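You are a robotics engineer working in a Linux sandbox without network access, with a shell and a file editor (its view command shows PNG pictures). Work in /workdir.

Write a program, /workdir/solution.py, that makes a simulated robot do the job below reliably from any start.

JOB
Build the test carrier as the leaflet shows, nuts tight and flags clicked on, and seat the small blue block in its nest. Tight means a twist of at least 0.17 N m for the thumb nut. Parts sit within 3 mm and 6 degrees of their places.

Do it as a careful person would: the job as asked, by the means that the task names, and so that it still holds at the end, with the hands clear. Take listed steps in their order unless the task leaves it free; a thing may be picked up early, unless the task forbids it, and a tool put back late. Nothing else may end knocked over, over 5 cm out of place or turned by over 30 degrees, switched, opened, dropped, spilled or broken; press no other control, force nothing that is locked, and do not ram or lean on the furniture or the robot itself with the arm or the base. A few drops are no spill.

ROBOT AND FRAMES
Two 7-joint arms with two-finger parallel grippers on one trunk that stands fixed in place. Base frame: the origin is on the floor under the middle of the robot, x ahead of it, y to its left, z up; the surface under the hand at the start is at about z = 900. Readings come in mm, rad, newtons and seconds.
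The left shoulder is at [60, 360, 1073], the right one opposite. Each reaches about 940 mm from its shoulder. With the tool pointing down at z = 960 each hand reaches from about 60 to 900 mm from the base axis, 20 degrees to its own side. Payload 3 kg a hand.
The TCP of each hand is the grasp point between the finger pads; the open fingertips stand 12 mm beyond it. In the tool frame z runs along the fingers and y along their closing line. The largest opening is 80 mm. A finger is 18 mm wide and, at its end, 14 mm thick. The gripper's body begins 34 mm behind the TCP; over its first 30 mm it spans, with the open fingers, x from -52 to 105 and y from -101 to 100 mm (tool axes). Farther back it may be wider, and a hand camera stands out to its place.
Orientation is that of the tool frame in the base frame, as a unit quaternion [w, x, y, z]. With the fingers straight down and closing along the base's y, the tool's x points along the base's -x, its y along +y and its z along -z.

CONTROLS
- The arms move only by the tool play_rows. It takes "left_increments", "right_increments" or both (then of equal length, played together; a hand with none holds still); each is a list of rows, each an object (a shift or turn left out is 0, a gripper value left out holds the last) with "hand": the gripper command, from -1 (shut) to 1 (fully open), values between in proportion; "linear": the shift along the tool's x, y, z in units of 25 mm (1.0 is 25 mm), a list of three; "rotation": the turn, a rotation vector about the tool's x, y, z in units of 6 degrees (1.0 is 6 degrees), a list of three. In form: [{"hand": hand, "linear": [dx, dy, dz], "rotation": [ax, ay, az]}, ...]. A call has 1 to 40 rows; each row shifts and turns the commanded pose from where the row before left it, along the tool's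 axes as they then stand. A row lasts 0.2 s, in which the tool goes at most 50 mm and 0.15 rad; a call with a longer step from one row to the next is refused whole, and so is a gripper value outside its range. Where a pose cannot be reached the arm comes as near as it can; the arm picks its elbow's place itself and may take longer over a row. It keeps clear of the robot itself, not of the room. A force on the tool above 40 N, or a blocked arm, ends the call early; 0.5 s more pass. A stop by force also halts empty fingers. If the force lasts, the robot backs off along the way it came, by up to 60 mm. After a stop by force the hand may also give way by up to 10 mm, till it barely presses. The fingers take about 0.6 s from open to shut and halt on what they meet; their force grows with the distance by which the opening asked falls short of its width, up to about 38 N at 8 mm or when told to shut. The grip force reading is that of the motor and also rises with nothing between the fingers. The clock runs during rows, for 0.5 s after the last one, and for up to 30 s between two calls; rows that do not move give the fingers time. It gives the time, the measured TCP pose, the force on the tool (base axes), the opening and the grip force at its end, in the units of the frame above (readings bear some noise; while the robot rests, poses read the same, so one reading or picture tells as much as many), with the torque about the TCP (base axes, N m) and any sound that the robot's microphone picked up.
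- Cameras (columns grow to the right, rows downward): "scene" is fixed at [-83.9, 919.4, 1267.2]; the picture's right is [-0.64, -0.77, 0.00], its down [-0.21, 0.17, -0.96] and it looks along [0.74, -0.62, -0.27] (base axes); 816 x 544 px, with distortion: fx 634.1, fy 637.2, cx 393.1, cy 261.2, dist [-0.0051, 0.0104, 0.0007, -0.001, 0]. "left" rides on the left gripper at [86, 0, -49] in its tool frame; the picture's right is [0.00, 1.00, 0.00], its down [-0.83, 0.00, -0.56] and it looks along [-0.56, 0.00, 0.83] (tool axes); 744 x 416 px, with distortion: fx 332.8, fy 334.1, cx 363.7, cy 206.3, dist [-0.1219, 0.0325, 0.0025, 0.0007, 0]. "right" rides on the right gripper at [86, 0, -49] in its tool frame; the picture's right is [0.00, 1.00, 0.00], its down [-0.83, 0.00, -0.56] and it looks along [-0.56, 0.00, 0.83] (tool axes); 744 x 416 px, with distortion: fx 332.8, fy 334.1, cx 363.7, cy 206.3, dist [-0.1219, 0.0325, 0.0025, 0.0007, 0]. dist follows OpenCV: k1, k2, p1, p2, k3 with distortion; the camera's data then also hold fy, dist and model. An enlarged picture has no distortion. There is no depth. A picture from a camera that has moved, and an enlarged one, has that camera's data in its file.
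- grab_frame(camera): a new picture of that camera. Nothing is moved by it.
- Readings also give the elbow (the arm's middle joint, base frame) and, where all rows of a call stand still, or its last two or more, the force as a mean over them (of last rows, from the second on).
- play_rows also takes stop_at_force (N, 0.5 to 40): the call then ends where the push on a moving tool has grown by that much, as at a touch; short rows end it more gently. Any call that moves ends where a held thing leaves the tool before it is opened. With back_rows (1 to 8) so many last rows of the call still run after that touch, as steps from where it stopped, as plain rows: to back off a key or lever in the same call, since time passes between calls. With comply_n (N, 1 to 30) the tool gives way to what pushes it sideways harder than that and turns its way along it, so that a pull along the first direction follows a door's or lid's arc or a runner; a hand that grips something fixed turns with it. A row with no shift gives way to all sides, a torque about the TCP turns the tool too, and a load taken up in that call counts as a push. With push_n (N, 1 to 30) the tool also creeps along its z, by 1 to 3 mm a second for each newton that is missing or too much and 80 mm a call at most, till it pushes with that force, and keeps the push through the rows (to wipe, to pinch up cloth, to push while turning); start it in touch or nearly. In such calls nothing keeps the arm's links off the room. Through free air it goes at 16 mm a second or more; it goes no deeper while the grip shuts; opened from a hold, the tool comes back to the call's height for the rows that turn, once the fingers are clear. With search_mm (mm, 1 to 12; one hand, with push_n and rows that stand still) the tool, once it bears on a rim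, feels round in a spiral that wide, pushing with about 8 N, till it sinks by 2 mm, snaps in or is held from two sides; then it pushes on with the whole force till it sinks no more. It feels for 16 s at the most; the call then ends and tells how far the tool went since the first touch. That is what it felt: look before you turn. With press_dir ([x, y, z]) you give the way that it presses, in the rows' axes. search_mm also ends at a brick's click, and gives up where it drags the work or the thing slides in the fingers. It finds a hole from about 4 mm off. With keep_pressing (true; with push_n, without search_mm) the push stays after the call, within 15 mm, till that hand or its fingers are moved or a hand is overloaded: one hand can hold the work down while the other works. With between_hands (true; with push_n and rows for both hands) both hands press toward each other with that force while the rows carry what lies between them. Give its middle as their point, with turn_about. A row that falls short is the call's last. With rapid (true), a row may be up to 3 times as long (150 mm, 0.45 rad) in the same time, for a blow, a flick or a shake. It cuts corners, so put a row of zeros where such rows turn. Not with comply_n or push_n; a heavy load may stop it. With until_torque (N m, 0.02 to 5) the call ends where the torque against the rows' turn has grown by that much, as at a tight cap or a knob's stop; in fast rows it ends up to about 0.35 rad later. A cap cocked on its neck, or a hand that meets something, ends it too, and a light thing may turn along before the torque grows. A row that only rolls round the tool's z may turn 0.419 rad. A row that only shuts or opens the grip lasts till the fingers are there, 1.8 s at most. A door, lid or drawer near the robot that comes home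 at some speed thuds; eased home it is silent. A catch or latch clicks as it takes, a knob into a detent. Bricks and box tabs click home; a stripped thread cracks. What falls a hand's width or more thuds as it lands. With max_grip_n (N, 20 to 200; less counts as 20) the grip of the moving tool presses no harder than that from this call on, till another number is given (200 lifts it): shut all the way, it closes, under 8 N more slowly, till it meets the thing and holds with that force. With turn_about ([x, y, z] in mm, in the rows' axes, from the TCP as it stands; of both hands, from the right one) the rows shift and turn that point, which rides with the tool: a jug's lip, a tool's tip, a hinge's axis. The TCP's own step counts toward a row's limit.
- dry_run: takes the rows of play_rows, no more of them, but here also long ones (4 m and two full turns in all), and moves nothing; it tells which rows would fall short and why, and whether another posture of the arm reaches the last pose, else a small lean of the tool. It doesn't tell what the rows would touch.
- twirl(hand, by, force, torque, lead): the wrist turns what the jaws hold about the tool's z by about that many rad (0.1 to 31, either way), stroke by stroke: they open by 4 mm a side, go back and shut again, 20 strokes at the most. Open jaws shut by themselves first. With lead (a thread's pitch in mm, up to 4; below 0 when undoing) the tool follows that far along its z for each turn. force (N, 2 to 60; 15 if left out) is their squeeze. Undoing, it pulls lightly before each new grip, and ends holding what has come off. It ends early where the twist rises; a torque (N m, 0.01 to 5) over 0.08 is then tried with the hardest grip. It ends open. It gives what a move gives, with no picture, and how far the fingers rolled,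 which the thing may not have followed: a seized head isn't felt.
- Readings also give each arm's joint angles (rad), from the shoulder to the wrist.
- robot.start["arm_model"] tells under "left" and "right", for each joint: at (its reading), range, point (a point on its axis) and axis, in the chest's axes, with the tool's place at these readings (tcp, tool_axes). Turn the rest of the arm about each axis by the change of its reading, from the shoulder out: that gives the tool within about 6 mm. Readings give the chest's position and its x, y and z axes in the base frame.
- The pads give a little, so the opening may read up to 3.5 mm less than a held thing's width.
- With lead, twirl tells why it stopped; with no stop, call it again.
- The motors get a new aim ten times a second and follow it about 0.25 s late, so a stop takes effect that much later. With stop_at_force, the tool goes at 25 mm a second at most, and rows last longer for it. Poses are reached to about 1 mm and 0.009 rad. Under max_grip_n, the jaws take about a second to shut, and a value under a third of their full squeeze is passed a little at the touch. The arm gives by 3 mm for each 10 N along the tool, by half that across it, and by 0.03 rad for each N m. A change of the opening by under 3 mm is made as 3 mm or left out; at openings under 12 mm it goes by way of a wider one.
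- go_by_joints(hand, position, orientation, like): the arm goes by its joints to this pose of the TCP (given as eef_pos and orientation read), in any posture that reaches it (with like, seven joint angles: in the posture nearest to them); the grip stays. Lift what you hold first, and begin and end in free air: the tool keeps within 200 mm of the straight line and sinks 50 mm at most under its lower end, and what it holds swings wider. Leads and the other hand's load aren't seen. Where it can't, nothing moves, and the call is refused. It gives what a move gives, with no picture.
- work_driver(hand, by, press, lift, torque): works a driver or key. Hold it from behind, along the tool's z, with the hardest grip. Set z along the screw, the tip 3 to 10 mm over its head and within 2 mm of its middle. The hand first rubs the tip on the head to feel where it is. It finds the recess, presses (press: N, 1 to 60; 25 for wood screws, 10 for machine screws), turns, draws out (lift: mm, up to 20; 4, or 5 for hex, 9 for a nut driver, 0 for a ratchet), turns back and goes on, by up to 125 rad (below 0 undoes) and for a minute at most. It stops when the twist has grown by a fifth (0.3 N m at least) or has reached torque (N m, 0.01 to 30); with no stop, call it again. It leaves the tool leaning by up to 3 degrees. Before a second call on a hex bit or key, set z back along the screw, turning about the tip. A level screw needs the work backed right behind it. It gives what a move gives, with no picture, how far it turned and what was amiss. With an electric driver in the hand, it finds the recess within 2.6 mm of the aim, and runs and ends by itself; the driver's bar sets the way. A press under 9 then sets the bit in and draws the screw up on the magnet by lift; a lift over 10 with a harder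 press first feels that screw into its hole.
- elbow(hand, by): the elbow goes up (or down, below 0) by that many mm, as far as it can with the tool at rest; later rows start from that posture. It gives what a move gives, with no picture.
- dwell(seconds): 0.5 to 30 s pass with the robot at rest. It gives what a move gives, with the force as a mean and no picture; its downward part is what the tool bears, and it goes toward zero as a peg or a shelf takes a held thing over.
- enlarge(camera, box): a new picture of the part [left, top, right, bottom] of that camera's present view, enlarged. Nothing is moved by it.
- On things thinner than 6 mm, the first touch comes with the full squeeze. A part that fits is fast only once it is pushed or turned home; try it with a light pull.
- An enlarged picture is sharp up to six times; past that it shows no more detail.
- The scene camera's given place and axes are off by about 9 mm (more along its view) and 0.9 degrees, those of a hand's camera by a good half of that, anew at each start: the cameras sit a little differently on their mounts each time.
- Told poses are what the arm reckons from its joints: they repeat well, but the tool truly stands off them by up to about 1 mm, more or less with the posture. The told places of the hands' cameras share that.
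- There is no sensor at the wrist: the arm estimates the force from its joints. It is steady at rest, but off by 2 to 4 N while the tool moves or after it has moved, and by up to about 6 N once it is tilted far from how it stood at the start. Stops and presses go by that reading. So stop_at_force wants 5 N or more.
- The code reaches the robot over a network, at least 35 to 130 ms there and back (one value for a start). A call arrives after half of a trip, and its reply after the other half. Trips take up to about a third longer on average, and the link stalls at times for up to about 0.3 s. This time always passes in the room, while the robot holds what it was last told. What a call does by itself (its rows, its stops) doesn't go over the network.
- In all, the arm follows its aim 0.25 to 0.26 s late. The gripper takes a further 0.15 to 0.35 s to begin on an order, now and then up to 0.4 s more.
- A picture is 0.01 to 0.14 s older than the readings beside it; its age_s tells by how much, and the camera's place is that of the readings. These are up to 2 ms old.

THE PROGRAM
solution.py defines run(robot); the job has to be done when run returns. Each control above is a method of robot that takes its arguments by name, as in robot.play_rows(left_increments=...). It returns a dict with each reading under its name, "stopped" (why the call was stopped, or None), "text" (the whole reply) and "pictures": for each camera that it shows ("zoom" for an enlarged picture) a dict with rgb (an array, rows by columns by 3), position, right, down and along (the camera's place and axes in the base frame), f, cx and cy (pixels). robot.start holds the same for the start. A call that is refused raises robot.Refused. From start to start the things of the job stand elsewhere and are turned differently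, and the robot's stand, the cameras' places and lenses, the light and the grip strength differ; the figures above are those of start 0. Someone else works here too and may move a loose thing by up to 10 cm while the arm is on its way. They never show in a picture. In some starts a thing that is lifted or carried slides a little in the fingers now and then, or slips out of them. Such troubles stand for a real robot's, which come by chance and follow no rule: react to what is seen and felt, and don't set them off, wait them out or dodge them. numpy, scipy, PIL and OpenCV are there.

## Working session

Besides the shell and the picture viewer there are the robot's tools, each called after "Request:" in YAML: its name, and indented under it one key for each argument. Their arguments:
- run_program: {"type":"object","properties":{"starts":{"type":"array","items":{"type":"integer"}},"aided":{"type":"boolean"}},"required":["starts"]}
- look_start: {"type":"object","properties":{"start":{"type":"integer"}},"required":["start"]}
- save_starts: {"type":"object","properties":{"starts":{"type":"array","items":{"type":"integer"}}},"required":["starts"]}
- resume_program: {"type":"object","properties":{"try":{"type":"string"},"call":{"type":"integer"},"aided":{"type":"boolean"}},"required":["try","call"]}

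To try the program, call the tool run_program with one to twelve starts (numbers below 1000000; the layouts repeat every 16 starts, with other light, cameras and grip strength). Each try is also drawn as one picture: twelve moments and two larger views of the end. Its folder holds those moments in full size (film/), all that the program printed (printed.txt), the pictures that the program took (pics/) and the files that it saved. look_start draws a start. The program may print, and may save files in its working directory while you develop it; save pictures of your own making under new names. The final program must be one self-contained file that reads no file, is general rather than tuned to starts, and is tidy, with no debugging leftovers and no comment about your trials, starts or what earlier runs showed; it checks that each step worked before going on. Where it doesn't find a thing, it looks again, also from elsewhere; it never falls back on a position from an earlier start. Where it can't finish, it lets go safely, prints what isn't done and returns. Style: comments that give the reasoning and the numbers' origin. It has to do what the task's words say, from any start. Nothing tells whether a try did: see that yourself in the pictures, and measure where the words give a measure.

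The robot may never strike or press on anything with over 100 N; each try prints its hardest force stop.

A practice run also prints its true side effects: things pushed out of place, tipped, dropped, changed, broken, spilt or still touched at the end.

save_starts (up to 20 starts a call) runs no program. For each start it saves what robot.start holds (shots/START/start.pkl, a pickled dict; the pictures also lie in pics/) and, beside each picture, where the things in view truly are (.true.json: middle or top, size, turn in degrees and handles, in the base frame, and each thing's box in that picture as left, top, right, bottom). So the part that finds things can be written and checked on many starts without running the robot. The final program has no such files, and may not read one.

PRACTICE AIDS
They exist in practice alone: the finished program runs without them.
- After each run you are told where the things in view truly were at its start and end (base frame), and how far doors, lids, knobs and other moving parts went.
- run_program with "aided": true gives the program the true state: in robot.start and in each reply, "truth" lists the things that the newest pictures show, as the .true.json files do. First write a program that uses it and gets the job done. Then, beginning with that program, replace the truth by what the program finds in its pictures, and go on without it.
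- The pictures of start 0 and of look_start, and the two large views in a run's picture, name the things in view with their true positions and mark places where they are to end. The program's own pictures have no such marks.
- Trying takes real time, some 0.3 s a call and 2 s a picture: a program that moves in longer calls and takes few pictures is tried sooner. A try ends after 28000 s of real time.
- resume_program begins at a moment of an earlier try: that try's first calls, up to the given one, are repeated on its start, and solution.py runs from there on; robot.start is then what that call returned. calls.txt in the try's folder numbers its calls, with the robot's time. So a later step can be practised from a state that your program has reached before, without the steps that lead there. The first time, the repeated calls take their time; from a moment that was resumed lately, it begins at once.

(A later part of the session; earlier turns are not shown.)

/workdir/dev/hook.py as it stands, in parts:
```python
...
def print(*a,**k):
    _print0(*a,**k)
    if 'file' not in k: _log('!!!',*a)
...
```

View /workdir/runs/043_start1076/film.png

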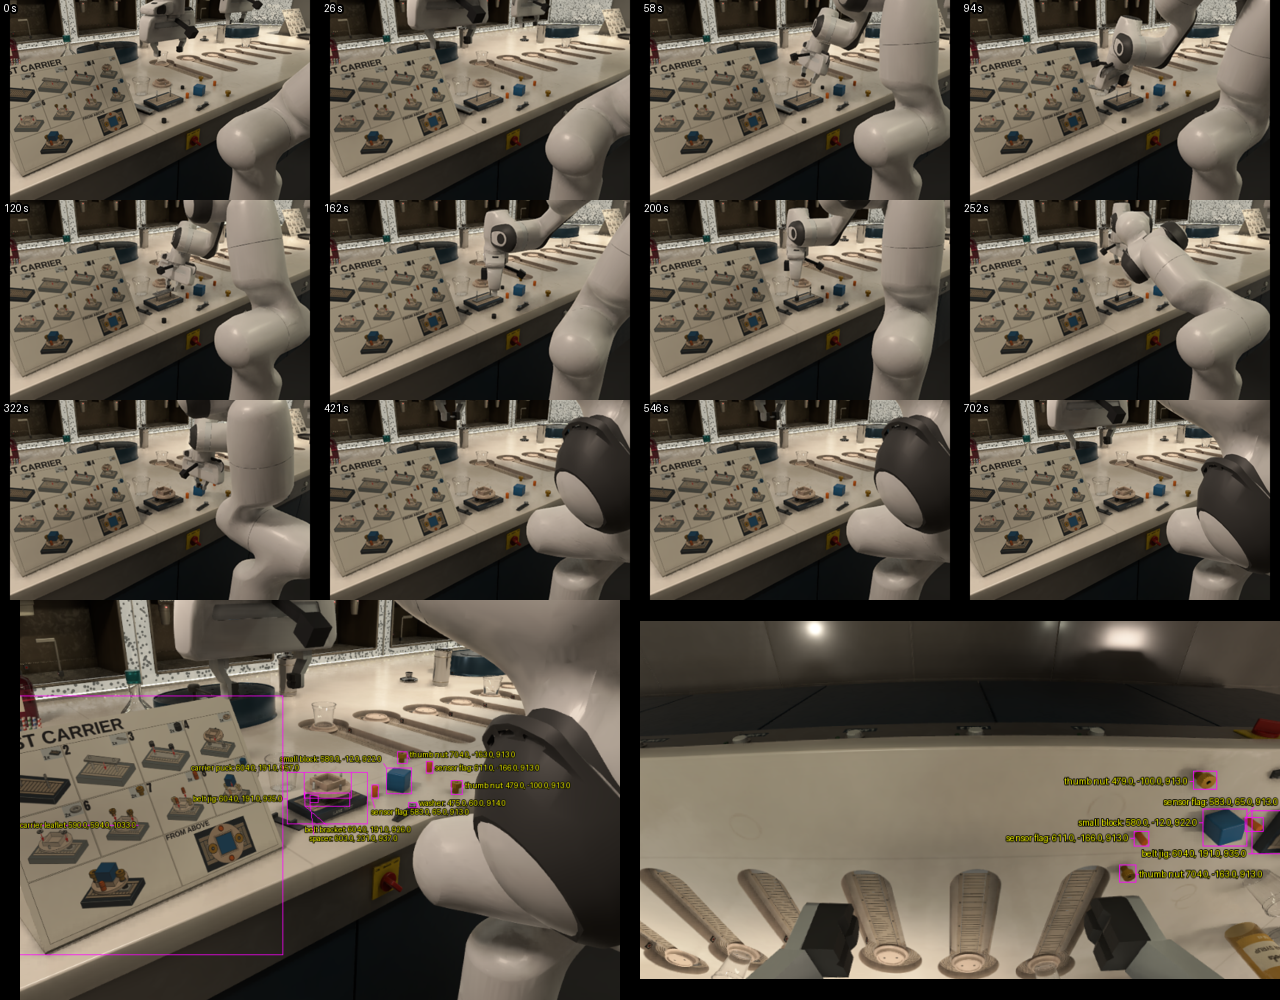

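```bash
cd /workdir && sed -n '218,292p;326,345p' runs/043_start1076/log.txt | grep -v "fit v\|hold v" | sed 's/stopped in row \([0-9]*\) ([a-z]* hand): the force on the tool changed by as much.*/STOP(force) row \1/; s/play_ //; s/  */ /g; s/\[ /[/g' | cut -c1-190; grep -n "sw" dev/hook.py | cut -c150-700
```

```text
> pick puck [437 real, 39 cpu]
> choose_grasp puck [437 real, 39 cpu]
 grasp left yaw 180 bends [-16.7 0. 0. 2.1 2.4 0. -13.3] room 7.0 cost 22.4
 #118 t252 l n22 hand70 [786.9 59. 1024.8 -34.8 -0. 1.9] F [-1.4, -0.4, -0.7] w 69.3 J [0.1, 1.0, 0.8] sw 46 (7s) 
 #119 look 36 left
 recheck v36 cup 0.0; puck 1.1; ERR [-0.8 0.8 0. ] yaw -0.1 truetilt 0
 #120 t254 l n3 hand70 [786.7 60.6 1024.9 -35.7 -0.1 2. ] F [-0.7, -1.3, -0.8] w 69.3 J [0.0, 1.0, 0.8] sw 49 (2s) 
 #121 t258 l n20 stop10 [799.3 57.2 941.5 -36. -0. 1.9] F [-0.6, -1.2, 0.5] w 69.3 J [0.1, 1.1, 0.8] sw 49 (6s) 
 #122 look 37 left
 #123 t260 l n3 [800.6 56.2 941.3 -35.8 -0.3 2.4] F [-0.8, -1.5, 0.1] w 69.3 J [0.1, 1.1, 0.8] sw 50 (1s) 
 #124 t261 l n4 stop10 [800.3 56.5 925.3 -35.8 -0.3 2.4] F [0.7, -1.1, 0.3] w 69.3 J [0.1, 1.2, 0.8] sw 52 (2s) 
 #125 t263 l n1 hand0 [800.5 56.9 925.4 -35.8 -0.3 2.2] F [0.9, -1.2, 0.3] w 54.7 J [0.1, 1.2, 0.8] sw 52 (3s) 
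 #126 t268 l n24 stop15 [787.4 59.9 1025.1 -35.7 -0.3 2.4] F [-0.2, -0.3, -2.3] w 54.7 J [0.0, 1.0, 0.8] sw 50 (10s) 
 #127 look 38 left
> place puck [484 real, 45 cpu]
 #128 t271 l n8 [602.7 207.5 1026. -27.5 -0.8 2. ] F [-0.7, 0.8, -0.6] w 54.7 J [-1.0, 0.3, 1.3] sw 71 (5s) 
 #129 look 39 left
 #130 t273 l n6 [602.6 208.6 1001.7 -27.1 0.8 2.2] F [-0.7, -0.6, 0.4] w 54.7 J [-0.9, 0.3, 1.2] sw 81 (5s) 
 #131 t275 l n3 [602.4 210.4 999.8 -27.3 0.8 2.2] F [-0.5, -0.6, -0.3] w 54.7 J [-0.9, 0.3, 1.2] sw 80 (2s) 
 #132 t275 l n1 stop12 [602.3 210.1 998.7 -27.3 0.8 2.2] F [-0.6, -0.6, 0.0] w 54.7 J [-0.9, 0.3, 1.2] sw 82 (1s) 
> ease_past puck [501 real, 46 cpu]
 #133 t281 l n24 [602.5 209.5 996. -27.2 0.5 2.4] F [-0.5, -1.2, 0.0] w 54.7 J [-0.9, 0.3, 1.2] sw 82 (10s) 
 #134 t286 l n24 [602.6 208.9 993.6 -26.9 0.4 2.2] F [-0.9, -2.7, -1.1] w 54.7 J [-0.9, 0.3, 1.2] sw 82 (12s) 
 #135 t288 l n4 [602.4 209.1 991.3 -26.9 0.4 2.2] F [1.2, -2.9, -1.4] w 54.7 J [-0.9, 0.3, 1.2] sw 82 (4s) 
 #136 look 40 left
 #137 t290 l n3 stop12 [602.5 208.4 981.1 -27. 1.5 2.1] F [-0.3, -5.6, -0.5] w 54.7 J [-0.8, 0.3, 1.1] sw 86 (4s) 
> ease_past puck [534 real, 46 cpu]
 #138 t295 l n24 [602.9 208.6 978.9 -27.3 1.4 2. ] F [-0.1, -5.3, -0.7] w 54.7 J [-0.8, 0.3, 1.2] sw 91 (14s) 
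 #139 t300 l n24 [602.3 208.4 976. -26.8 1.3 2.1] F [-0.9, -3.6, -1.8] w 54.7 J [-0.8, 0.3, 1.1] sw 90 (14s) 
 #140 t302 l n4 [602.6 208.4 973.8 -26.8 1.2 2.1] F [-1.1, -2.9, 0.1] w 54.7 J [-0.8, 0.3, 1.1] sw 90 (4s) 
 #141 look 41 left
 #142 t303 l n1 stop10 [602.7 208.4 971.9 -26.8 1.3 2.2] F [-0.9, -2.7, 0.5] w 54.7 J [-0.8, 0.3, 1.1] sw 92 (4s) 
 #143 t304 l n1 hand64 [602.4 210.1 971. -26.9 1.6 1.8] F [-1.5, -0.1, 0.6] w 63.6 J [-0.8, 0.4, 1.1] sw 92 (3s) 
 #144 t306 l n6 [602.4 209.5 1026.1 -27. 1.7 1.9] F [0.3, -1.5, -0.4] w 63.6 J [-0.9, 0.3, 1.3] sw 69 (3s) 
> inspect puck [581 real, 47 cpu]
 #145 look 42 left
> pick washer [585 real, 47 cpu]
> choose_grasp washer [585 real, 47 cpu]
 grasp left yaw 165 bends [0 0 0 0 0 0 0] room 8.2 cost 0.1
 #146 t308 l n7 hand33 [463.9 114.7 1006.4 -17.9 -0.2 0. ] F [1.0, -1.1, 0.2] w 32.7 J [-1.5, 0.3, 2.0] sw 91 (3s) 
 #147 look 43 left
 recheck v43 jig 1.1; flag 2.8; washer rail 0.8; washer 0.3; washer 0.2; ERR [-0.2 0.4 0.5] yaw -0.0 truetilt 0
 #148 t310 l n3 hand33 [464. 114.7 1006.4 -17.9 -0.2 0. ] F [1.0, -1.2, 0.3] w 32.7 J [-1.5, 0.3, 2.0] sw 91 (1s) 
 #149 t313 l n15 stop10 [463.5 114.3 935.1 -17.8 -0.2 0. ] F [0.3, -0.9, 0.8] w 32.7 J [-1.2, 0.0, 1.8] sw 16 (5s) 
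 #150 look 44 left
 #151 t315 l n3 [463.6 114.1 935.4 -17.8 -0.2 0. ] F [0.3, -1.2, 0.7] w 32.7 J [-1.2, 0.1, 1.8] sw 16 (2s) 
 #152 t316 l n4 stop10 [464.5 114.1 918.8 -17.7 0.1 0.2] F [-1.2, -0.3, 1.4] w 32.7 J [-1.3, -0.1, 1.8] sw 38 (3s) 
 #153 t317 l n1 hand0 [464.3 113.6 918.9 -17.6 0.1 0.2] F [-1.2, -0.4, 0.9] w 16.9 J [-1.3, -0.1, 1.8] sw 38 (2s) 
 #154 t322 l n19 stop15 [464. 113.7 1006.9 -17.6 0.1 0.2] F [0.2, 0.0, -1.3] w 16.9 J [-1.4, 0.3, 2.0] sw 95 (9s) 
 #155 look 45 left
> place washer [621 real, 47 cpu]
 #156 t326 l n18 [342.2 520.3 1309.5 15.2 0.2 -0. ] F [-0.9, -0.7, 0.4] w 16.7 J [-2.4, 1.0, 2.5] sw 254 (8s) 
 #157 l go_by_joints RAISED the robot has refused a call (it found no way there; nothing moved) [342.2 520.3 1309.5 15.2 0.2 -0. ] w 16.7 None
!!! Setback: the robot has refused a call (it found no way there; nothing moved).
> place washer [630 real, 48 cpu]
 #158 t327 l n3 [340.5 520.1 1310.5 15.1 0.2 -0. ] F [-0.1, -0.7, -0.2] w 16.7 J [-2.4, 1.0, 2.6] sw 255 (2s) 
 #159 l go_by_joints RAISED the robot has refused a call (it found no way there; nothing moved) [340.5 520.1 1310.5 15.1 0.2 -0. ] w 16.7 None
!!! Setback: the robot has refused a call (it found no way there; nothing moved).
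> set_aside washer [633 real, 48 cpu]
 #160 t359 l n3 [340. 520.7 1309.9 15.5 -0.2 -0.2] F [-0.1, -1.0, -1.0] w 16.7 J [-2.4, 1.0, 2.6] sw 258 (49s) 
 #161 l go_by_joints RAISED the robot has refused a call (it found no way there; nothing moved) [340. 520.7 1309.9 15.5 -0.2 -0.2] w 16.7 None
!!! Setback: the robot has refused a call (it found no way there; nothing moved).
> set_aside washer [771 real, 127 cpu]
 #179 l go_by_joints RAISED the robot has refused a call (it found no way there; nothing moved) [339.7 519.8 1310.3 15.3 -0.1 0.1] w 16.7 None
!!! Setback: the robot has refused a call (it found no way there; nothing moved).
!!! Stopped: the washer could not be put in its place. Not done: washer, washer, thumb nut, thumb nut, flag, flag, block.
> set_aside washer [1928 real, 842 cpu]
 #180 t672 l n3 [340.2 520.2 1309.8 15.3 0.2 -0.3] F [-0.1, -1.6, -0.3] w 16.7 J [-2.4, 1.0, 2.6] sw 257 (50s) 
 #181 l go_by_joints RAISED the robot has refused a call (it found no way there; nothing moved) [340.2 520.2 1309.8 15.3 0.2 -0.3] w 16.7 None
 #182 t680 l n40 stop8 [339.8 520.2 1109. 15.1 0.2 -0.2] F [-0.4, 0.0, 1.3] w 16.7 J [-2.5, 1.2, 2.3] sw 315 (15s) 
 #183 t689 l n40 stop8 [338.7 520.1 909.1 15. 0.2 -0.3] F [0.0, -0.4, 0.6] w 16.7 J [-2.5, 1.1, 1.8] sw 314 (13s) 
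 #184 t693 l n18 stop5 [338.9 519.9 887.5 15. 0.2 -0.3] F [1.2, -1.0, 0.7] w 16.7 J [-2.6, 0.8, 1.8] sw 235 (7s) 
 #185 t694 l n1 hand27 [339. 520. 887.5 15. 0.2 -0.3] F [1.3, -1.0, 0.7] w 26.8 J [-2.6, 0.8, 1.8] sw 235 (2s) heard: thud
 #186 t700 l n29 [340.2 519.9 1306.4 15.3 0.2 -0.2] F [-0.2, -1.2, 0.0] w 26.8 J [-2.4, 1.0, 2.5] sw 264 (7s) heard: thud
 #187 t702 l n4 hand80 [339.8 520.3 1249.9 15.1 0. 0.2] F [0.4, -0.5, 0.6] w 79.4 J [-2.4, 1.1, 2.5] sw 285 (1s) 
END [2102 real, 920 cpu]
th')) and l.strip()]
p_at_force'] if 'stop_at_force' in k else ''),self.numbers(self.pose).round(1),'F',r[h+'_ft_force'],'w',r[h+'_width'],'J',np.round(r[h+'_joint angles'],1)[:3].tolist(),'sw %.0f'%np.linalg.norm(self.links(self.pose)[1][1]-r[h+'_elbow']),'(%.0fs)'%(_time.time()-t),' | '.join(extra)[:300])
```

```bash
cd /workdir && grep -c "go_by" runs/0[2-4]*/calls.txt | grep -v ":0" | head -40; grep -h -B2 -A1 "go_by" runs/0[2-4]*/log.txt | grep -v "RAISED\|Setback\|set_aside\|place" | sed 's/play_ //; s/  */ /g; s/\[ /[/g' | cut -c1-200 | head -50
```

```text
runs/027_start86/calls.txt:1
runs/028_start76/calls.txt:1
runs/029_start1011/calls.txt:1
runs/029_start1023/calls.txt:1
runs/031_start1030/calls.txt:1
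runs/031_start1031/calls.txt:1
runs/031_start1032/calls.txt:1
runs/031_start1036/calls.txt:1
runs/034_start1049/calls.txt:2
runs/036_start1064/calls.txt:1
runs/037_start105/calls.txt:1
runs/037_start108/calls.txt:1
runs/043_start1075/calls.txt:1
 #49 t260 l n24 hand80 [341.6 521.3 1248.9 15.2 0.2 -0.1] F [-0.2, 1.0, -1.0] w 79.6 J [-0.2, -0.7, -0.2] sw 65 (3s) 
 #50 t262 l n4 hand80 [340. 520.2 1309.4 15.3 0.1 -0.1] F [-0.6, 0.3, -0.7] w 79.6 J [-0.2, -0.7, -0.2] sw 60 (1s) 
 #51 t263 l go_by n0 [340. 520. 1309.1 15.2 0.1 -0.1] F [-0.3, 0.9, -0.2] w 79.6 J [-0.5, -0.7, -0.0] sw 9 (1s) 
 #52 t264 l n4 hand80 [340.4 520.4 1250.8 15.3 0.1 -0.1] F [-0.2, 0.4, -1.1] w 79.6 J [-0.5, -0.7, -0.0] sw 12 (2s) 
--
 #51 t336 r n21 hand80 [337.8 -520.1 1250.4 -15.2 0. 0.1] F [-1.7, 1.5, 1.3] w 79.7 J [-0.3, -0.7, -0.1] sw 38 (3s) 
 #52 t338 r n4 hand80 [341. -519.5 1309.5 -15.5 0. 0.1] F [-1.1, 1.3, 2.0] w 79.7 J [-0.3, -0.7, -0.1] sw 34 (1s) 
 #53 t339 r go_by n0 [341. -519.6 1309.4 -15.5 0. 0.1] F [-1.0, 0.7, 1.4] w 79.7 J [-0.2, -0.7, -0.2] sw 53 (1s) 
 #54 t340 r n4 hand80 [340.4 -520.1 1250.4 -15.4 0. 0.1] F [-1.8, 0.9, 2.1] w 79.7 J [-0.2, -0.7, -0.2] sw 58 (1s) 
--
> search [446 real, 37 cpu]
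 #122 t268 l n23 hand80 [341.9 520.9 1310.6 15.1 0. 0.2] F [0.0, 0.9, 0.3] w 80.2 J [-1.1, -0.7, 0.3] sw 105 (3s) 
 #123 t270 l go_by n0 [342.1 521.1 1310.6 15.3 0.2 0.1] F [-0.8, 1.3, 0.6] w 80.2 J [-0.5, -0.7, 0.0] sw 5 (1s) 
 #124 t276 l n29 hand80 [531.6 -164.8 1109.2 -42. 20.4 0.1] F [0.1, 0.6, 0.2] w 80.2 J [0.5, 0.6, 0.7] sw 64 (4s) 
--
 recheck v116
 #461 t1006 r n16 hand80 [340.5 -519.7 1310.9 -15.2 0. -0.1] F [0.3, -1.0, 0.1] w 79.8 J [0.8, -1.0, -0.6] sw 264 (3s) 
 #462 t1009 r go_by n0 [340.5 -519.3 1311. -15.1 0.2 -0.2] F [2.3, -0.5, 1.3] w 79.8 J [-0.4, -0.7, -0.0] sw 13 (3s) 
 #463 t1012 r n13 hand80 [475.3 -287.5 1110.4 4.9 19.8 -0. ] F [1.0, -1.7, -0.2] w 79.8 J [-0.1, -0.3, 0.3] sw 28 (2s) 
--
 #202 t445 l n23 hand80 [339.6 519.4 1251.2 15.6 -0. 0.1] F [-0.3, -1.2, -0.6] w 79.9 J [-0.6, -0.7, 0.0] sw 15 (6s) 
 #203 t446 r n4 hand80 [340.2 -520.2 1309.8 -15. 0.2 -0.1] F [0.0, 0.5, 0.0] w 79.7 J [-2.4, 1.0, 2.6] sw 257 (3s) 
 #204 t452 r go_by n0 [340.3 -520.5 1309.6 -14.9 0.3 -0.3] F [-0.2, 1.5, 1.9] w 79.7 J [0.0, -0.7, -0.3] sw 100 (6s) 
 #205 t457 r n19 hand40 [720.4 -72. 1028.5 -8.7 -0.3 -0. ] F [-0.1, 0.0, 0.1] w 39.6 J [0.5, 0.6, -0.1] sw 5 (5s) 
--
 recheck v80 jig 0.5; bracket 0.7; bracket rest 0.0; block 0.1; flag 0.2; washer rail 0.2; washer 0.2;
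 #177 t363 l n31 hand80 [340.1 520.5 1309.8 15.2 0.2 0. ] F [1.1, 2.1, 1.5] w 80.0 J [-2.4, 1.0, 2.6] sw 257 (7s) 
 #178 t368 l go_by n0 [339.7 520.4 1309.7 14.9 0.5 -0. ] F [2.5, 3.1, 2.1] w 80.0 J [0.0, -0.7, -0.3] sw 101 (6s) 
 #179 t375 l n29 hand80 [502.6 88.5 1111.1 -88.4 20.1 -0. ] F [2.4, 1.7, 2.1] w 80.0 J [0.9, -0.2, -0.2] sw 17 (6s) 
--
 #159 look 50 left
 #160 t335 l n26 hand80 [341.9 520.1 1311. 15.2 0.1 0.2] F [-0.3, -0.9, -1.0] w 79.6 J [-2.4, 1.0, 2.6] sw 251 (6s) 
 #161 t341 l go_by n0 [342. 520.8 1310.7 15.2 0.1 -0. ] F [0.5, -1.0, -2.2] w 79.6 J [-0.5, -0.7, 0.0] sw 5 (6s) 
 #162 t345 l n17 hand80 [476.6 211.5 1109.3 -25.7 20. 0.1] F [-0.9, -0.1, -1.3] w 79.6 J [-0.0, -0.3, 0.5] sw 43 (4s) 
--
 #204 look 70 left
 #205 t518 l n22 hand80 [340.2 518.3 1310.1 15.5 -0. 0.2] F [-0.8, -0.9, 0.8] w 79.9 J [0.8, -1.0, -0.6] sw 287 (4s) 
 #206 t521 l go_by n0 [340. 518.6 1310.1 15.5 -0. 0.5] F [-1.0, -0.6, 0.6] w 79.9 J [-0.3, -0.7, -0.1] sw 33 (2s) 
 #207 t528 l n31 hand80 [755.3 477.7 1110.7 -99.9 9.9 0.1] F [0.5, 0.2, 0.0] w 79.9 J [-0.0, 0.4, -0.1] sw 8 (4s) 
--
 #37 look 12 right
 #38 t533 r n18 hand80 [340.4 -521.3 1309.6 -15. 0.1 0.2] F [1.8, 0.2, -0.9] w 79.6 J [-0.7, -0.7, 0.1] sw 33 (4s) head pan, tilt: [-0.08, 0.777]
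 #39 t534 r go_by n0 [340.5 -521.4 1309.8 -15. 0.1 0.2] F [2.0, -0.1, -1.1] w 79.6 J [-0.9, -0.7, 0.2] sw 61 (1s) head pan, tilt: [-0.08, 0.777]
 #40 t538 r n20 hand80 [386.4 59.9 1109.5 -7.2 20. -0. ] F [2.1, 0.6, -0.3] w 79.6 J [-0.9, -0.4, 1.7] sw 107 (4s) head pan, tilt: [-0.08, 0.777]
 #41 look 13 right
 #42 t543 r n20 hand80 [340.7 -521.4 1310. -15.2 0.2 -0.1] F [1.7, -0.2, 0.1] w 79.6 J [-0.8, -0.7, 0.2] sw 54 (4s) head pan, tilt: [-0.08, 0.777]
 #43 t544 r go_by n0 [340.8 -521.2 1310. -15.2 0.2 -0.1] F [1.5, -0.1, 0.1] w 79.6 J [-0.8, -0.7, 0.2] sw 59 (1s) head pan, tilt: [-0.08, 0.777]
 #44 t550 r n29 hand80 [395.8 61.5 1109.8 53.4 19.9 0.4] F [0.2, -1.0, 1.7] w 79.6 J [-0.3, -0.2, 1.2] sw 47 (6s) head pan, tilt: [-0.08, 0.777]
--
!!! TORQUE TEST grip 17.5 twist [0.01 0.02 0.04 0.04] nut yaw -145.0 -> -146.0
```

```bash
cd /workdir && export OMP_NUM_THREADS=1 && python - <<'E'
import glob,re,numpy as np
import matplotlib
E
python - <<'E'
import glob,re,numpy as np
R=[]
for f in sorted(glob.glob('/workdir/runs/0[34][1-6]_start*/log.txt')):
    for l in open(f):
        m=re.match(r'\s+#(\d+) t\d+ (\w) play_ n\d+.*?\[(.*?)\] F .* w ([\d.]+) J \[(.*?)\] sw (\d+)',l)
        if m: R.append((f.split('/')[-2],int(m[1]),m[2],np.array(m[3].split(),float),float(m[4]),np.array(m[5].split(','),float),int(m[6])))
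J=np.array([r[5] for r in R]); sw=np.array([r[6] for r in R]); z=np.array([r[3][2] for r in R])
print(len(R),len({r[0] for r in R}))
tw=np.where(J[:,0]*J[:,2]<0,np.minimum(abs(J[:,0]),abs(J[:,2])),0); mx=np.abs(J[:,[0,2]]).max(1)
for a in np.arange(0,2.7,0.2):
    k=(mx>=a-.01)&(mx<a+.19); k2=(tw>=a-.01)&(tw<a+.19)
    print('%.1f'%a,'max: n',k.sum(),'runs',len({r[0] for r,q in zip(R,k) if q}),'sw max',sw[k].max(initial=0),'| opposed: n',k2.sum(),'runs',len({r[0] for r,q in zip(R,k2) if q}),'sw max',sw[k2].max(initial=0))
print()
last=None
for i,r in enumerate(R):
    if mx[i]>1.45 and (last is None or last[0]!=r[0] or r[1]-last[1]>12):
        for q in R[i-1:i+1]: print(q[0],q[1],q[2],q[3][:5].round(),'w',q[4],q[5],q[6])
    if mx[i]>1.45: last=r
E
```

```text
14536 51
0.0 max: n 373 runs 47 sw max 21 | opposed: n 12082 runs 51 sw max 166
0.2 max: n 3284 runs 49 sw max 114 | opposed: n 1668 runs 50 sw max 199
0.4 max: n 4609 runs 50 sw max 182 | opposed: n 517 runs 33 sw max 221
0.6 max: n 3370 runs 51 sw max 248 | opposed: n 155 runs 16 sw max 333
0.8 max: n 1633 runs 50 sw max 333 | opposed: n 40 runs 7 sw max 199
1.0 max: n 951 runs 34 sw max 155 | opposed: n 29 runs 5 sw max 271
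1.2 max: n 225 runs 18 sw max 199 | opposed: n 4 runs 1 sw max 38
1.4 max: n 42 runs 9 sw max 271 | opposed: n 3 runs 1 sw max 95
1.6 max: n 6 runs 3 sw max 199 | opposed: n 10 runs 2 sw max 171
1.8 max: n 11 runs 2 sw max 164 | opposed: n 4 runs 2 sw max 314
2.0 max: n 3 runs 1 sw max 95 | opposed: n 1 runs 1 sw max 94
2.2 max: n 1 runs 1 sw max 171 | opposed: n 1 runs 1 sw max 315
2.4 max: n 9 runs 5 sw max 315 | opposed: n 22 runs 6 sw max 285
2.6 max: n 19 runs 5 sw max 258 | opposed: n 0 runs 0 sw max 0

031_start1030 155 r [ 614.   84. 1050.  111.    0.] w 79.7 [-0.1  1.   1.4] 164
031_start1030 157 r [ 343. -522. 1249.  -15.   -0.] w 79.7 [-2.4  1.1  2.5] 281
031_start1030 202 l [ 340.  519. 1251.   16.   -0.] w 79.9 [-0.6 -0.7  0. ] 15
031_start1030 203 r [ 340. -520. 1310.  -15.    0.] w 79.7 [-2.4  1.   2.6] 257
031_start1031 173 l [ 598.  105. 1110.  -20.   20.] w 80.0 [-0.4  0.5  1.2] 114
031_start1031 175 l [ 605.  102. 1110.  -94.   20.] w 80.0 [-0.9  0.6  1.7] 175
031_start1031 342 l [ 664.  -74. 1110.    6.  -20.] w 79.8 [ 1.   0.5 -0.6] 62
031_start1031 344 l [ 507. -280. 1110.  100.  -20.] w 79.8 [ 1.5  0.9 -1. ] 77
031_start1032 156 l [ 729.  208. 1110.  -92.   20.] w 79.6 [-0.7  0.6  1.2] 123
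031_start1032 158 l [ 489.  209. 1110.  -86.   20.] w 79.6 [-1.7  0.7  2.3] 171
031_start1036 202 r [ 340. -520. 1249.  -15.   -0.] w 79.9 [ 0.4 -0.9 -0.6] 214
031_start1036 203 l [ 707.  444. 1112.   23.   20.] w 79.9 [ 2.5 -0.8 -2. ] 94
032_start1049 228 l [ 477.   88.  989. -145.    0.] w 33.6 [-0.5 -0.1  1.1] 23
032_start1049 229 l [477.  88. 989. 144.   0.] w 33.6 [-1.  -0.9  1.5] 253
034_start1049 33 l [ 339.  520. 1249.   15.   -0.] w 80.0 [-0.6 -0.7  0. ] 5
034_start1049 34 r [ 392.   67. 1012.  -89.   -3.] w 33.1 [-0.8 -0.7  1.6] 199
036_start1064 399 l [ 663.  210. 1050. -121.    0.] w 80.1 [-0.7  0.4  1.1] 93
036_start1064 402 l [ 341.  522. 1249.   15.    0.] w 80.1 [-1.5 -0.9  0.5] 208
043_start1075 82 l [ 530.   50. 1017.  -72.   -2.] w 26.5 [-0.7  0.4  1.4] 124
043_start1075 84 l [ 338.  519. 1250.   15.   -0.] w 79.9 [-2.5  1.1  2.5] 279
043_start1075 101 r [ 340. -520. 1250.  -15.    0.] w 79.9 [-0.3 -0.7 -0.1] 44
043_start1075 102 l [ 340.  520. 1310.   15.    0.] w 79.9 [-2.4  1.   2.6] 255
043_start1076 144 l [ 602.  210. 1026.  -27.    2.] w 63.6 [-0.9  0.3  1.3] 69
043_start1076 146 l [ 464.  115. 1006.  -18.   -0.] w 32.7 [-1.5  0.3  2. ] 91
043_start1090 429 r [ 589.   47. 1050.  112.    0.] w 80.0 [-0.2  0.7  1.2] 137
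043_start1090 432 r [ 341. -519. 1253.  -15.    0.] w 80.0 [-2.4  1.1  2.5] 279Traceback (most recent call last):
  File "<stdin>", line 2, in <module>
ModuleNotFoundError: No module named 'matplotlib'
```

```bash
cd /workdir; wc -l src/*; cat src/60_bench.py
```

```text
   148 src/10_base.py
   272 src/20_shapes.py
   327 src/30_vision.py
   247 src/40_arm.py
   377 src/50_plan.py
   280 src/60_bench.py
   444 src/70_job.py
  2095 total
# ----------------------------------------------------------------------- keeping track of things

# What is looked for after the jig and the leaflet: shape, how many, and on what height it stands.
# Large things come first, so that their details are not taken for small parts.
OBSTACLES = ((CUP, 3), (MEASURE, 1))
PARTS = (BRACKET, 1, REST), (PUCK, 1, 0), (BLOCK, 1, 0), (NUT, 2, 0), (FLAG, 2, 0), (LOADED_RAIL, 1, 0), (SPACER, 2, 0)
WORK_AREA = (300, 1050), (-450, 550)
LOOKOUTS = ((450, 260, OVER_ALL, 12), (450, 100, OVER_ALL, 12), (620, 100, OVER_ALL - 20, 6),
            (620, 260, OVER_ALL - 20, 6))   # x, y to the arm's own side, z and tilt


def around(pose, reach):
    return [(middle - reach, middle + reach) for middle in pose[:2, 3]]


class Bench:
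    """What is known of the things on the counter, and the looking that keeps it up to date."""

    def __init__(self, robot):
        readings = dict(robot.start)
        self.arms = [Arm(robot, side, readings) for side in ('left', 'right')]   # the one at work first
        self.seen, self.lost, self.jig, self.counter = [], [], None, None

    @property
    def things(self):
        """The things whose places are known."""
        return [thing for thing in self.seen if not any(lost in thing.carriers() for lost in self.lost)]

    def others(self, part):
        return [thing for thing in self.things if thing is not part]

    def all(self, shape):
        return [thing for thing in self.seen if thing.shape is shape]

    def lose(self, thing):
        """Notes that a thing is not where it was thought to be."""
        thing.put(thing.pose)
        self.lost.append(thing)

    def load(self, arm):
        """The part in this hand, if any. If the fingers have shut on nothing, it is lost."""
        for part in self.things:
            if part.on is arm and arm.opening < 1.5:
                self.lose(part)
            if part.on is arm:
                return part
        return None

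    def any_load(self):
        return self.load(self.arms[0]) or self.load(self.arms[1])

    def go(self, arm, goal, opening=80):
        """Takes a hand to the goal by a clear way. An empty one opens meanwhile."""
        opening = None if self.load(arm) else opening
        route = plan_route(arm, goal, self.things)
        if not route:
            raise Trouble(f'the {arm.side} hand has no clear way to {goal[:3, 3].round()}')
        arm.way_back = [arm.pose, *route][::-1]
        arm.glide(*route, opening=opening)

    def travel(self, arm, goal, opening=80):
        """The same, after the other hand has made room."""
        if arm is not self.arms[0]:
            self.go(self.arms[0], self.arms[0].waiting)
            self.arms.reverse()
        if arm.is_twisted:
            self.go(arm, raised(arm.waiting, 60))   # the hand may sink by 50 mm meanwhile
            arm.untwist()
        self.go(arm, goal, opening)

    def look_at(self, place, heights, arms, slant=0, earlier=()):
        """A view of a place from another side than the earlier views, or None if none can be had."""
        for height, arm in itertools.product(heights, sorted(arms, key=self.arms.index)):
            tool = plan_look(arm, place[:3, 3], height, slant, self.things, [view.tool for view in earlier])
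            if tool is not None and plan_route(arm, tool, self.things):
                self.travel(arm, tool)
                return arm.look()
        return None

    def look_round(self, place, height=CARRY + 110, slant=0, arms=None):
        """Up to three views of a place from different sides; from high up till the leaflet is found.
        They are taken with empty hands, as a part in the hand would hide too much."""
        views, heights = [], (height, OVER_ALL) if self.all(LEAFLET) else (OVER_ALL,)
        arms = arms or [arm for arm in self.arms if not self.load(arm)]
        while len(views) < 3 and (view := self.look_at(place, heights, arms, slant, views)):
            views.append(view)
        return views

    def overview(self, arm):
        views = []
        for x, y, z, tilt in LOOKOUTS:
            self.travel(arm, shift(x, 10 + y * arm.outward, z) @ turn('y', tilt) @ DOWN)
            views.append(arm.look())
        find_fingers(views)
        return views

    def calibrate(self, views):
        """Fits the cameras' mounts so that all these views agree on the jig and on the fingers."""
        freedom = {view.camera: (3, 3, 3, 0.6, 0.6, 0.6) for view in views}
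        freedom[self.jig] = (5, 5, 0.5, 0, 0, 3)
        return fit([(view, thing) for view in views for thing in (self.jig, view.fingers)], freedom, (4, 2.5, 1.5, 1))

    def recheck(self, views, place, least=PRESENT):
        """Brings the loose things round a place up to date. Gives those that ought to show and do not."""
        missing = []
        for thing in self.things:
            is_near = thing.on is None and apart(thing.pose, place) < 130 + thing.shape.radius
            if is_near and is_in_view(thing, views, self.things):
                before = thing.pose
                if settle(thing, views, self.things) < least:
                    thing.put(before)
                    missing.append(thing)
        return missing

    def refind(self, overhead, place):
        """Follows the things round a place that have been shifted too. One that does not show
        anywhere is taken to be covered."""
        missing = self.recheck(overhead.views, place, GOOD_MATCH)
        for thing in list(missing):
            if thing.shape in (JIG, LEAFLET) or any(apart(other.pose, thing.pose) < 10 for other in self.others(thing)):
                continue
            levels = {COUNTER, round(thing.points()[:, 2].min())}
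            near = [other for other in self.others(thing) if other not in missing or other.shape is thing.shape]
            for again in overhead.find(thing.shape, 1, near, thing.shape.stances(levels)):
                if apart(again.pose, thing.pose) < 110:
                    thing.put(again.pose)
                    missing.remove(thing)

    def search(self, shape, near, **how):
        """Looks for one more thing of this shape from several sides: round a place, there again
        from lower down, and then all over the counter."""
        grid = [shift(x, y) for x in (480, 720) for y in (-280, -40, 200, 440)]
        grid.sort(key=lambda place: apart(place, near))
        for place, height in [(near, 110), (near, 40)] + [(place, 110) for place in grid]:
            for _ in range(2):   # what shows far off the middle has to show again from close by
                place = shift(*place[:2, 3], COUNTER)
                if not (views := self.look_round(place, CARRY + height)):
                    break
                overhead = Overhead(views, *around(place, 110 + height + shape.radius), self.all(LEAFLET))
                self.refind(overhead, place)
                if not (found := overhead.find(shape, 1, self.things, **how)):
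                    break
                if apart(found[0].pose, place) < 70:
                    return found[0]
                place = found[0].pose
        raise Gone(f'the {shape.name} is nowhere to be seen')

    def gather(self, overhead, shape, count, **how):
        """Finds so many things of a shape: in the overhead picture, or else by looking again."""
        self.seen += overhead.find(shape, count, self.things, **how)
        while len(self.all(shape)) < count:
            self.seen.append(self.search(shape, shift(600, 100), **how))
        return self.all(shape)

    def survey(self):
        """Finds all things, and with the jig's pattern the true places of the hands' cameras."""
        left, right = self.arms
        for arm in self.arms:
            arm.move(raised(arm.pose, max(0.0, OVER_ALL - arm.pose[2, 3])))
        self.go(right, right.waiting)
        views = self.overview(left)
        self.jig, = self.gather(Overhead(views, *WORK_AREA, []), JIG, 1, least=0.9)
        self.calibrate(views)
        views += self.overview(right)
        self.calibrate(views)
        overhead = Overhead(views, (300, 1000), (-100, 900), [])
        stand, = self.gather(overhead, LEAFLET, 1, yaws=np.arange(-110, -69, 1.5), least=0.9)   # it faces the robot
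        self.seen.append(Thing(BOTTLES, turn('z', -heading(stand.pose[:, 0])), stand))
        for arm in right, left:   # only views from several sides tell a camera's turn from its shift
            close = self.look_round(raised(self.jig.pose, DECK), CARRY + 20, 0, [arm])
            self.calibrate(close)
            if self.calibrate(close + [view for view in views if view.camera is arm.camera]) < PRESENT:
                raise Trouble(f"the {arm.side} camera's views of the jig do not agree")
        settle(stand, views, [], 8.0, 0)
        overhead = Overhead(views, *WORK_AREA, [stand])
        for shape, count in OBSTACLES:
            self.seen += overhead.find(shape, count, self.things)
        for shape, count, height in PARTS:
            first = self.gather(overhead, shape, count, stances=[shift(z=COUNTER + height)])[0]
            if shape is BRACKET:
                self.seen.append(Thing(REST_BAR, raised(first.pose, -REST)))
            if shape is LOADED_RAIL:
                first.shape = RAIL
                self.seen += [Thing(WASHER, first.pose @ shift(s * ON_RAIL, 0, REST)) for s in SIDES]
        self.counter = overhead.bare_counter([thing for thing in self.things if thing.shape in GRIPS])

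    def relocate(self, part, heights=()):
        """Finds a part that has been moved or has fallen. It may rest in any of its stances, on the
        counter, on something near or at one of these heights, or it may lean on something."""
        levels = {COUNTER, *heights}
        for thing in self.things:
            can_bear = thing.on or thing.shape in (JIG, REST_BAR, RAIL, PUCK)
            if can_bear and apart(thing.pose, part.pose) < 110 + thing.shape.radius:
                levels |= {thing.pose[2, 3] + solid.bounds[1][2, 0] for solid in thing.shape.solids}
        stances = part.shape.stances({round(level) for level in levels})
        part.put(self.search(part.shape, part.pose, stances=stances, may_lean=True).pose)
        self.lost.remove(part)
        if part.is_lying():   # from above, a lying spacer looks square and a flag's ends look alike
            views, others = self.look_round(shift(*part.middle()), CARRY + 10, 45), self.others(part)
            level = shift(*part.middle()[:2]) @ turn('z', heading(part.pose[:, 1]) - 90)
            poses = [inverse(level) @ part.pose] + part.shape.stances([COUNTER])
            ways = [Thing(part.shape, level @ turn('z', yaw) @ pose) for pose in poses for yaw in (0, 90, 180, 270)]
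            part.put(max(ways, key=lambda way: settle(way, views, others) + 0.5 * way.can_rest(others)).pose)

    def relocate_jig(self):
        """Finds the jig after it has been moved, together with all that sits on it."""
        yaws = heading(self.jig.pose[:, 0]) + np.arange(-90, 90, 2)
        self.jig.put(self.search(assembly(self.jig, self.seen), self.jig.pose, yaws=yaws, least=0.9).pose)
        self.lost.remove(self.jig)

    def jig_marks(self):
        """What the jig's place is told by: its belt and the large parts on it."""
        return [self.jig] + [thing for thing in self.things if thing.on is self.jig and thing.shape in (BRACKET, PUCK)]

    def find_jig(self, view, doubtful=None):
        """Measures where the jig stands, without regard to a doubtful part. Says whether it is
        still about where it was."""
        marks = [thing for thing in self.jig_marks() if thing is not doubtful]
        before = [thing.local for thing in marks]
        self.jig.put(raised(self.jig.pose, COUNTER - self.jig.pose[2, 3]))
        freedom = {thing: (0.3, 0.3, 0.2, 0, 0, 0.4) for thing in marks} | {self.jig: (3, 3, 0.6, 0, 0, 2)}
        if fit([(view, thing) for thing in marks], freedom, (3, 2, 1), self.things) >= GOOD_MATCH:
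            return True
        for thing, local in zip(marks, before):
            thing.local = local
        return False

    def check_jig(self, view):
        """Measures the jig before the hand goes down to it: in this view from where the hand is
        or else from a step aside, as a part in the hand can hide the whole belt."""
        shown = sum(len(view.visible_edges(thing, self.things)[0]) for thing in self.jig_marks())
        if shown > 40 and self.find_jig(view):
            return
        arm = self.arms[0]
        top, opening, cloud = arm.aim, arm.opening, Cloud(self.others(self.load(arm)))
        aside = max((top @ shift(y=60 * s) for s in SIDES), key=lambda tool: arm.room([tool], 80, cloud))
        self.go(arm, aside, opening)
        if not self.find_jig(arm.look()):
            self.lose(self.jig)
            raise Trouble('the jig is not where it was')
        self.go(arm, top, opening)

    def find_hold(self, view, part, guesses=()):
        """Measures how a part sits in the fingers and gives the match. It may sit as it did, or as
        one of the guesses says, or it may have slid down, swung between the pads or been taken off
        its middle. The less likely a way is, the better it has to match."""
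        arm, is_flat = part.on, part.shape.is_flat   # the pads keep only a tall part from leaning
        pinch = arm.pose @ shift(z=GRIPS[part.shape].depth)
        level = shift(*pinch[:3, 3]) @ turn('z', heading(pinch[:, 1]) - 90)

        def attempt(start, doubt):
            hold = Thing(None, level)
            part.put(start, hold)
            match = fit([(view, part)], {hold: (0.6, 0.25, 1.2, 4 if is_flat else 1.5, 2, 1.5)}, (2.5, 1.5, 1, 0.6))
            part.put(part.pose, arm)
            # Seen edge-on, all of a flat part's edges would fall on any one line in the picture.
            is_edge_on = is_flat and abs(tilt_of(part.local) + CAMERA_SLANT) < 6
            return match - doubt - is_edge_on, match, part.pose

        def best(*results):
            return max(results, key=lambda result: result[0])

        result = best(attempt(part.pose, 0), *(attempt(arm.pose @ held, 0.02) for held in guesses))
        start, stride = result[2], min(10, 200 / part.shape.radius)   # degrees that move its ends by 3.5 mm
        changes = [(0.06 + 0.03 * abs(swing), raised(pinch @ turn('y', swing * stride) @ inverse(pinch), -slide))
                   for slide, swing in itertools.product(range(0, 13, 3), range(-4, 5))]
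        changes += [(0.14, shift(*(along * level[:3, 0]))) for along in (3, -3, 6, -6)]
        for doubt, change in changes:
            if result[0] < 1 - doubt:
                result = best(result, attempt(change @ start, doubt))
        part.put(result[2], arm)
        return result[1]

    def check_hold(self, view, part, guesses=()):
        if not self.load(part.on):
            raise Slip(f'the {part.shape.name} has slipped out')
        if self.find_hold(view, part, guesses) < GOOD_MATCH:
            raise Trouble(f'the {part.shape.name} cannot be made out between the fingers')
```

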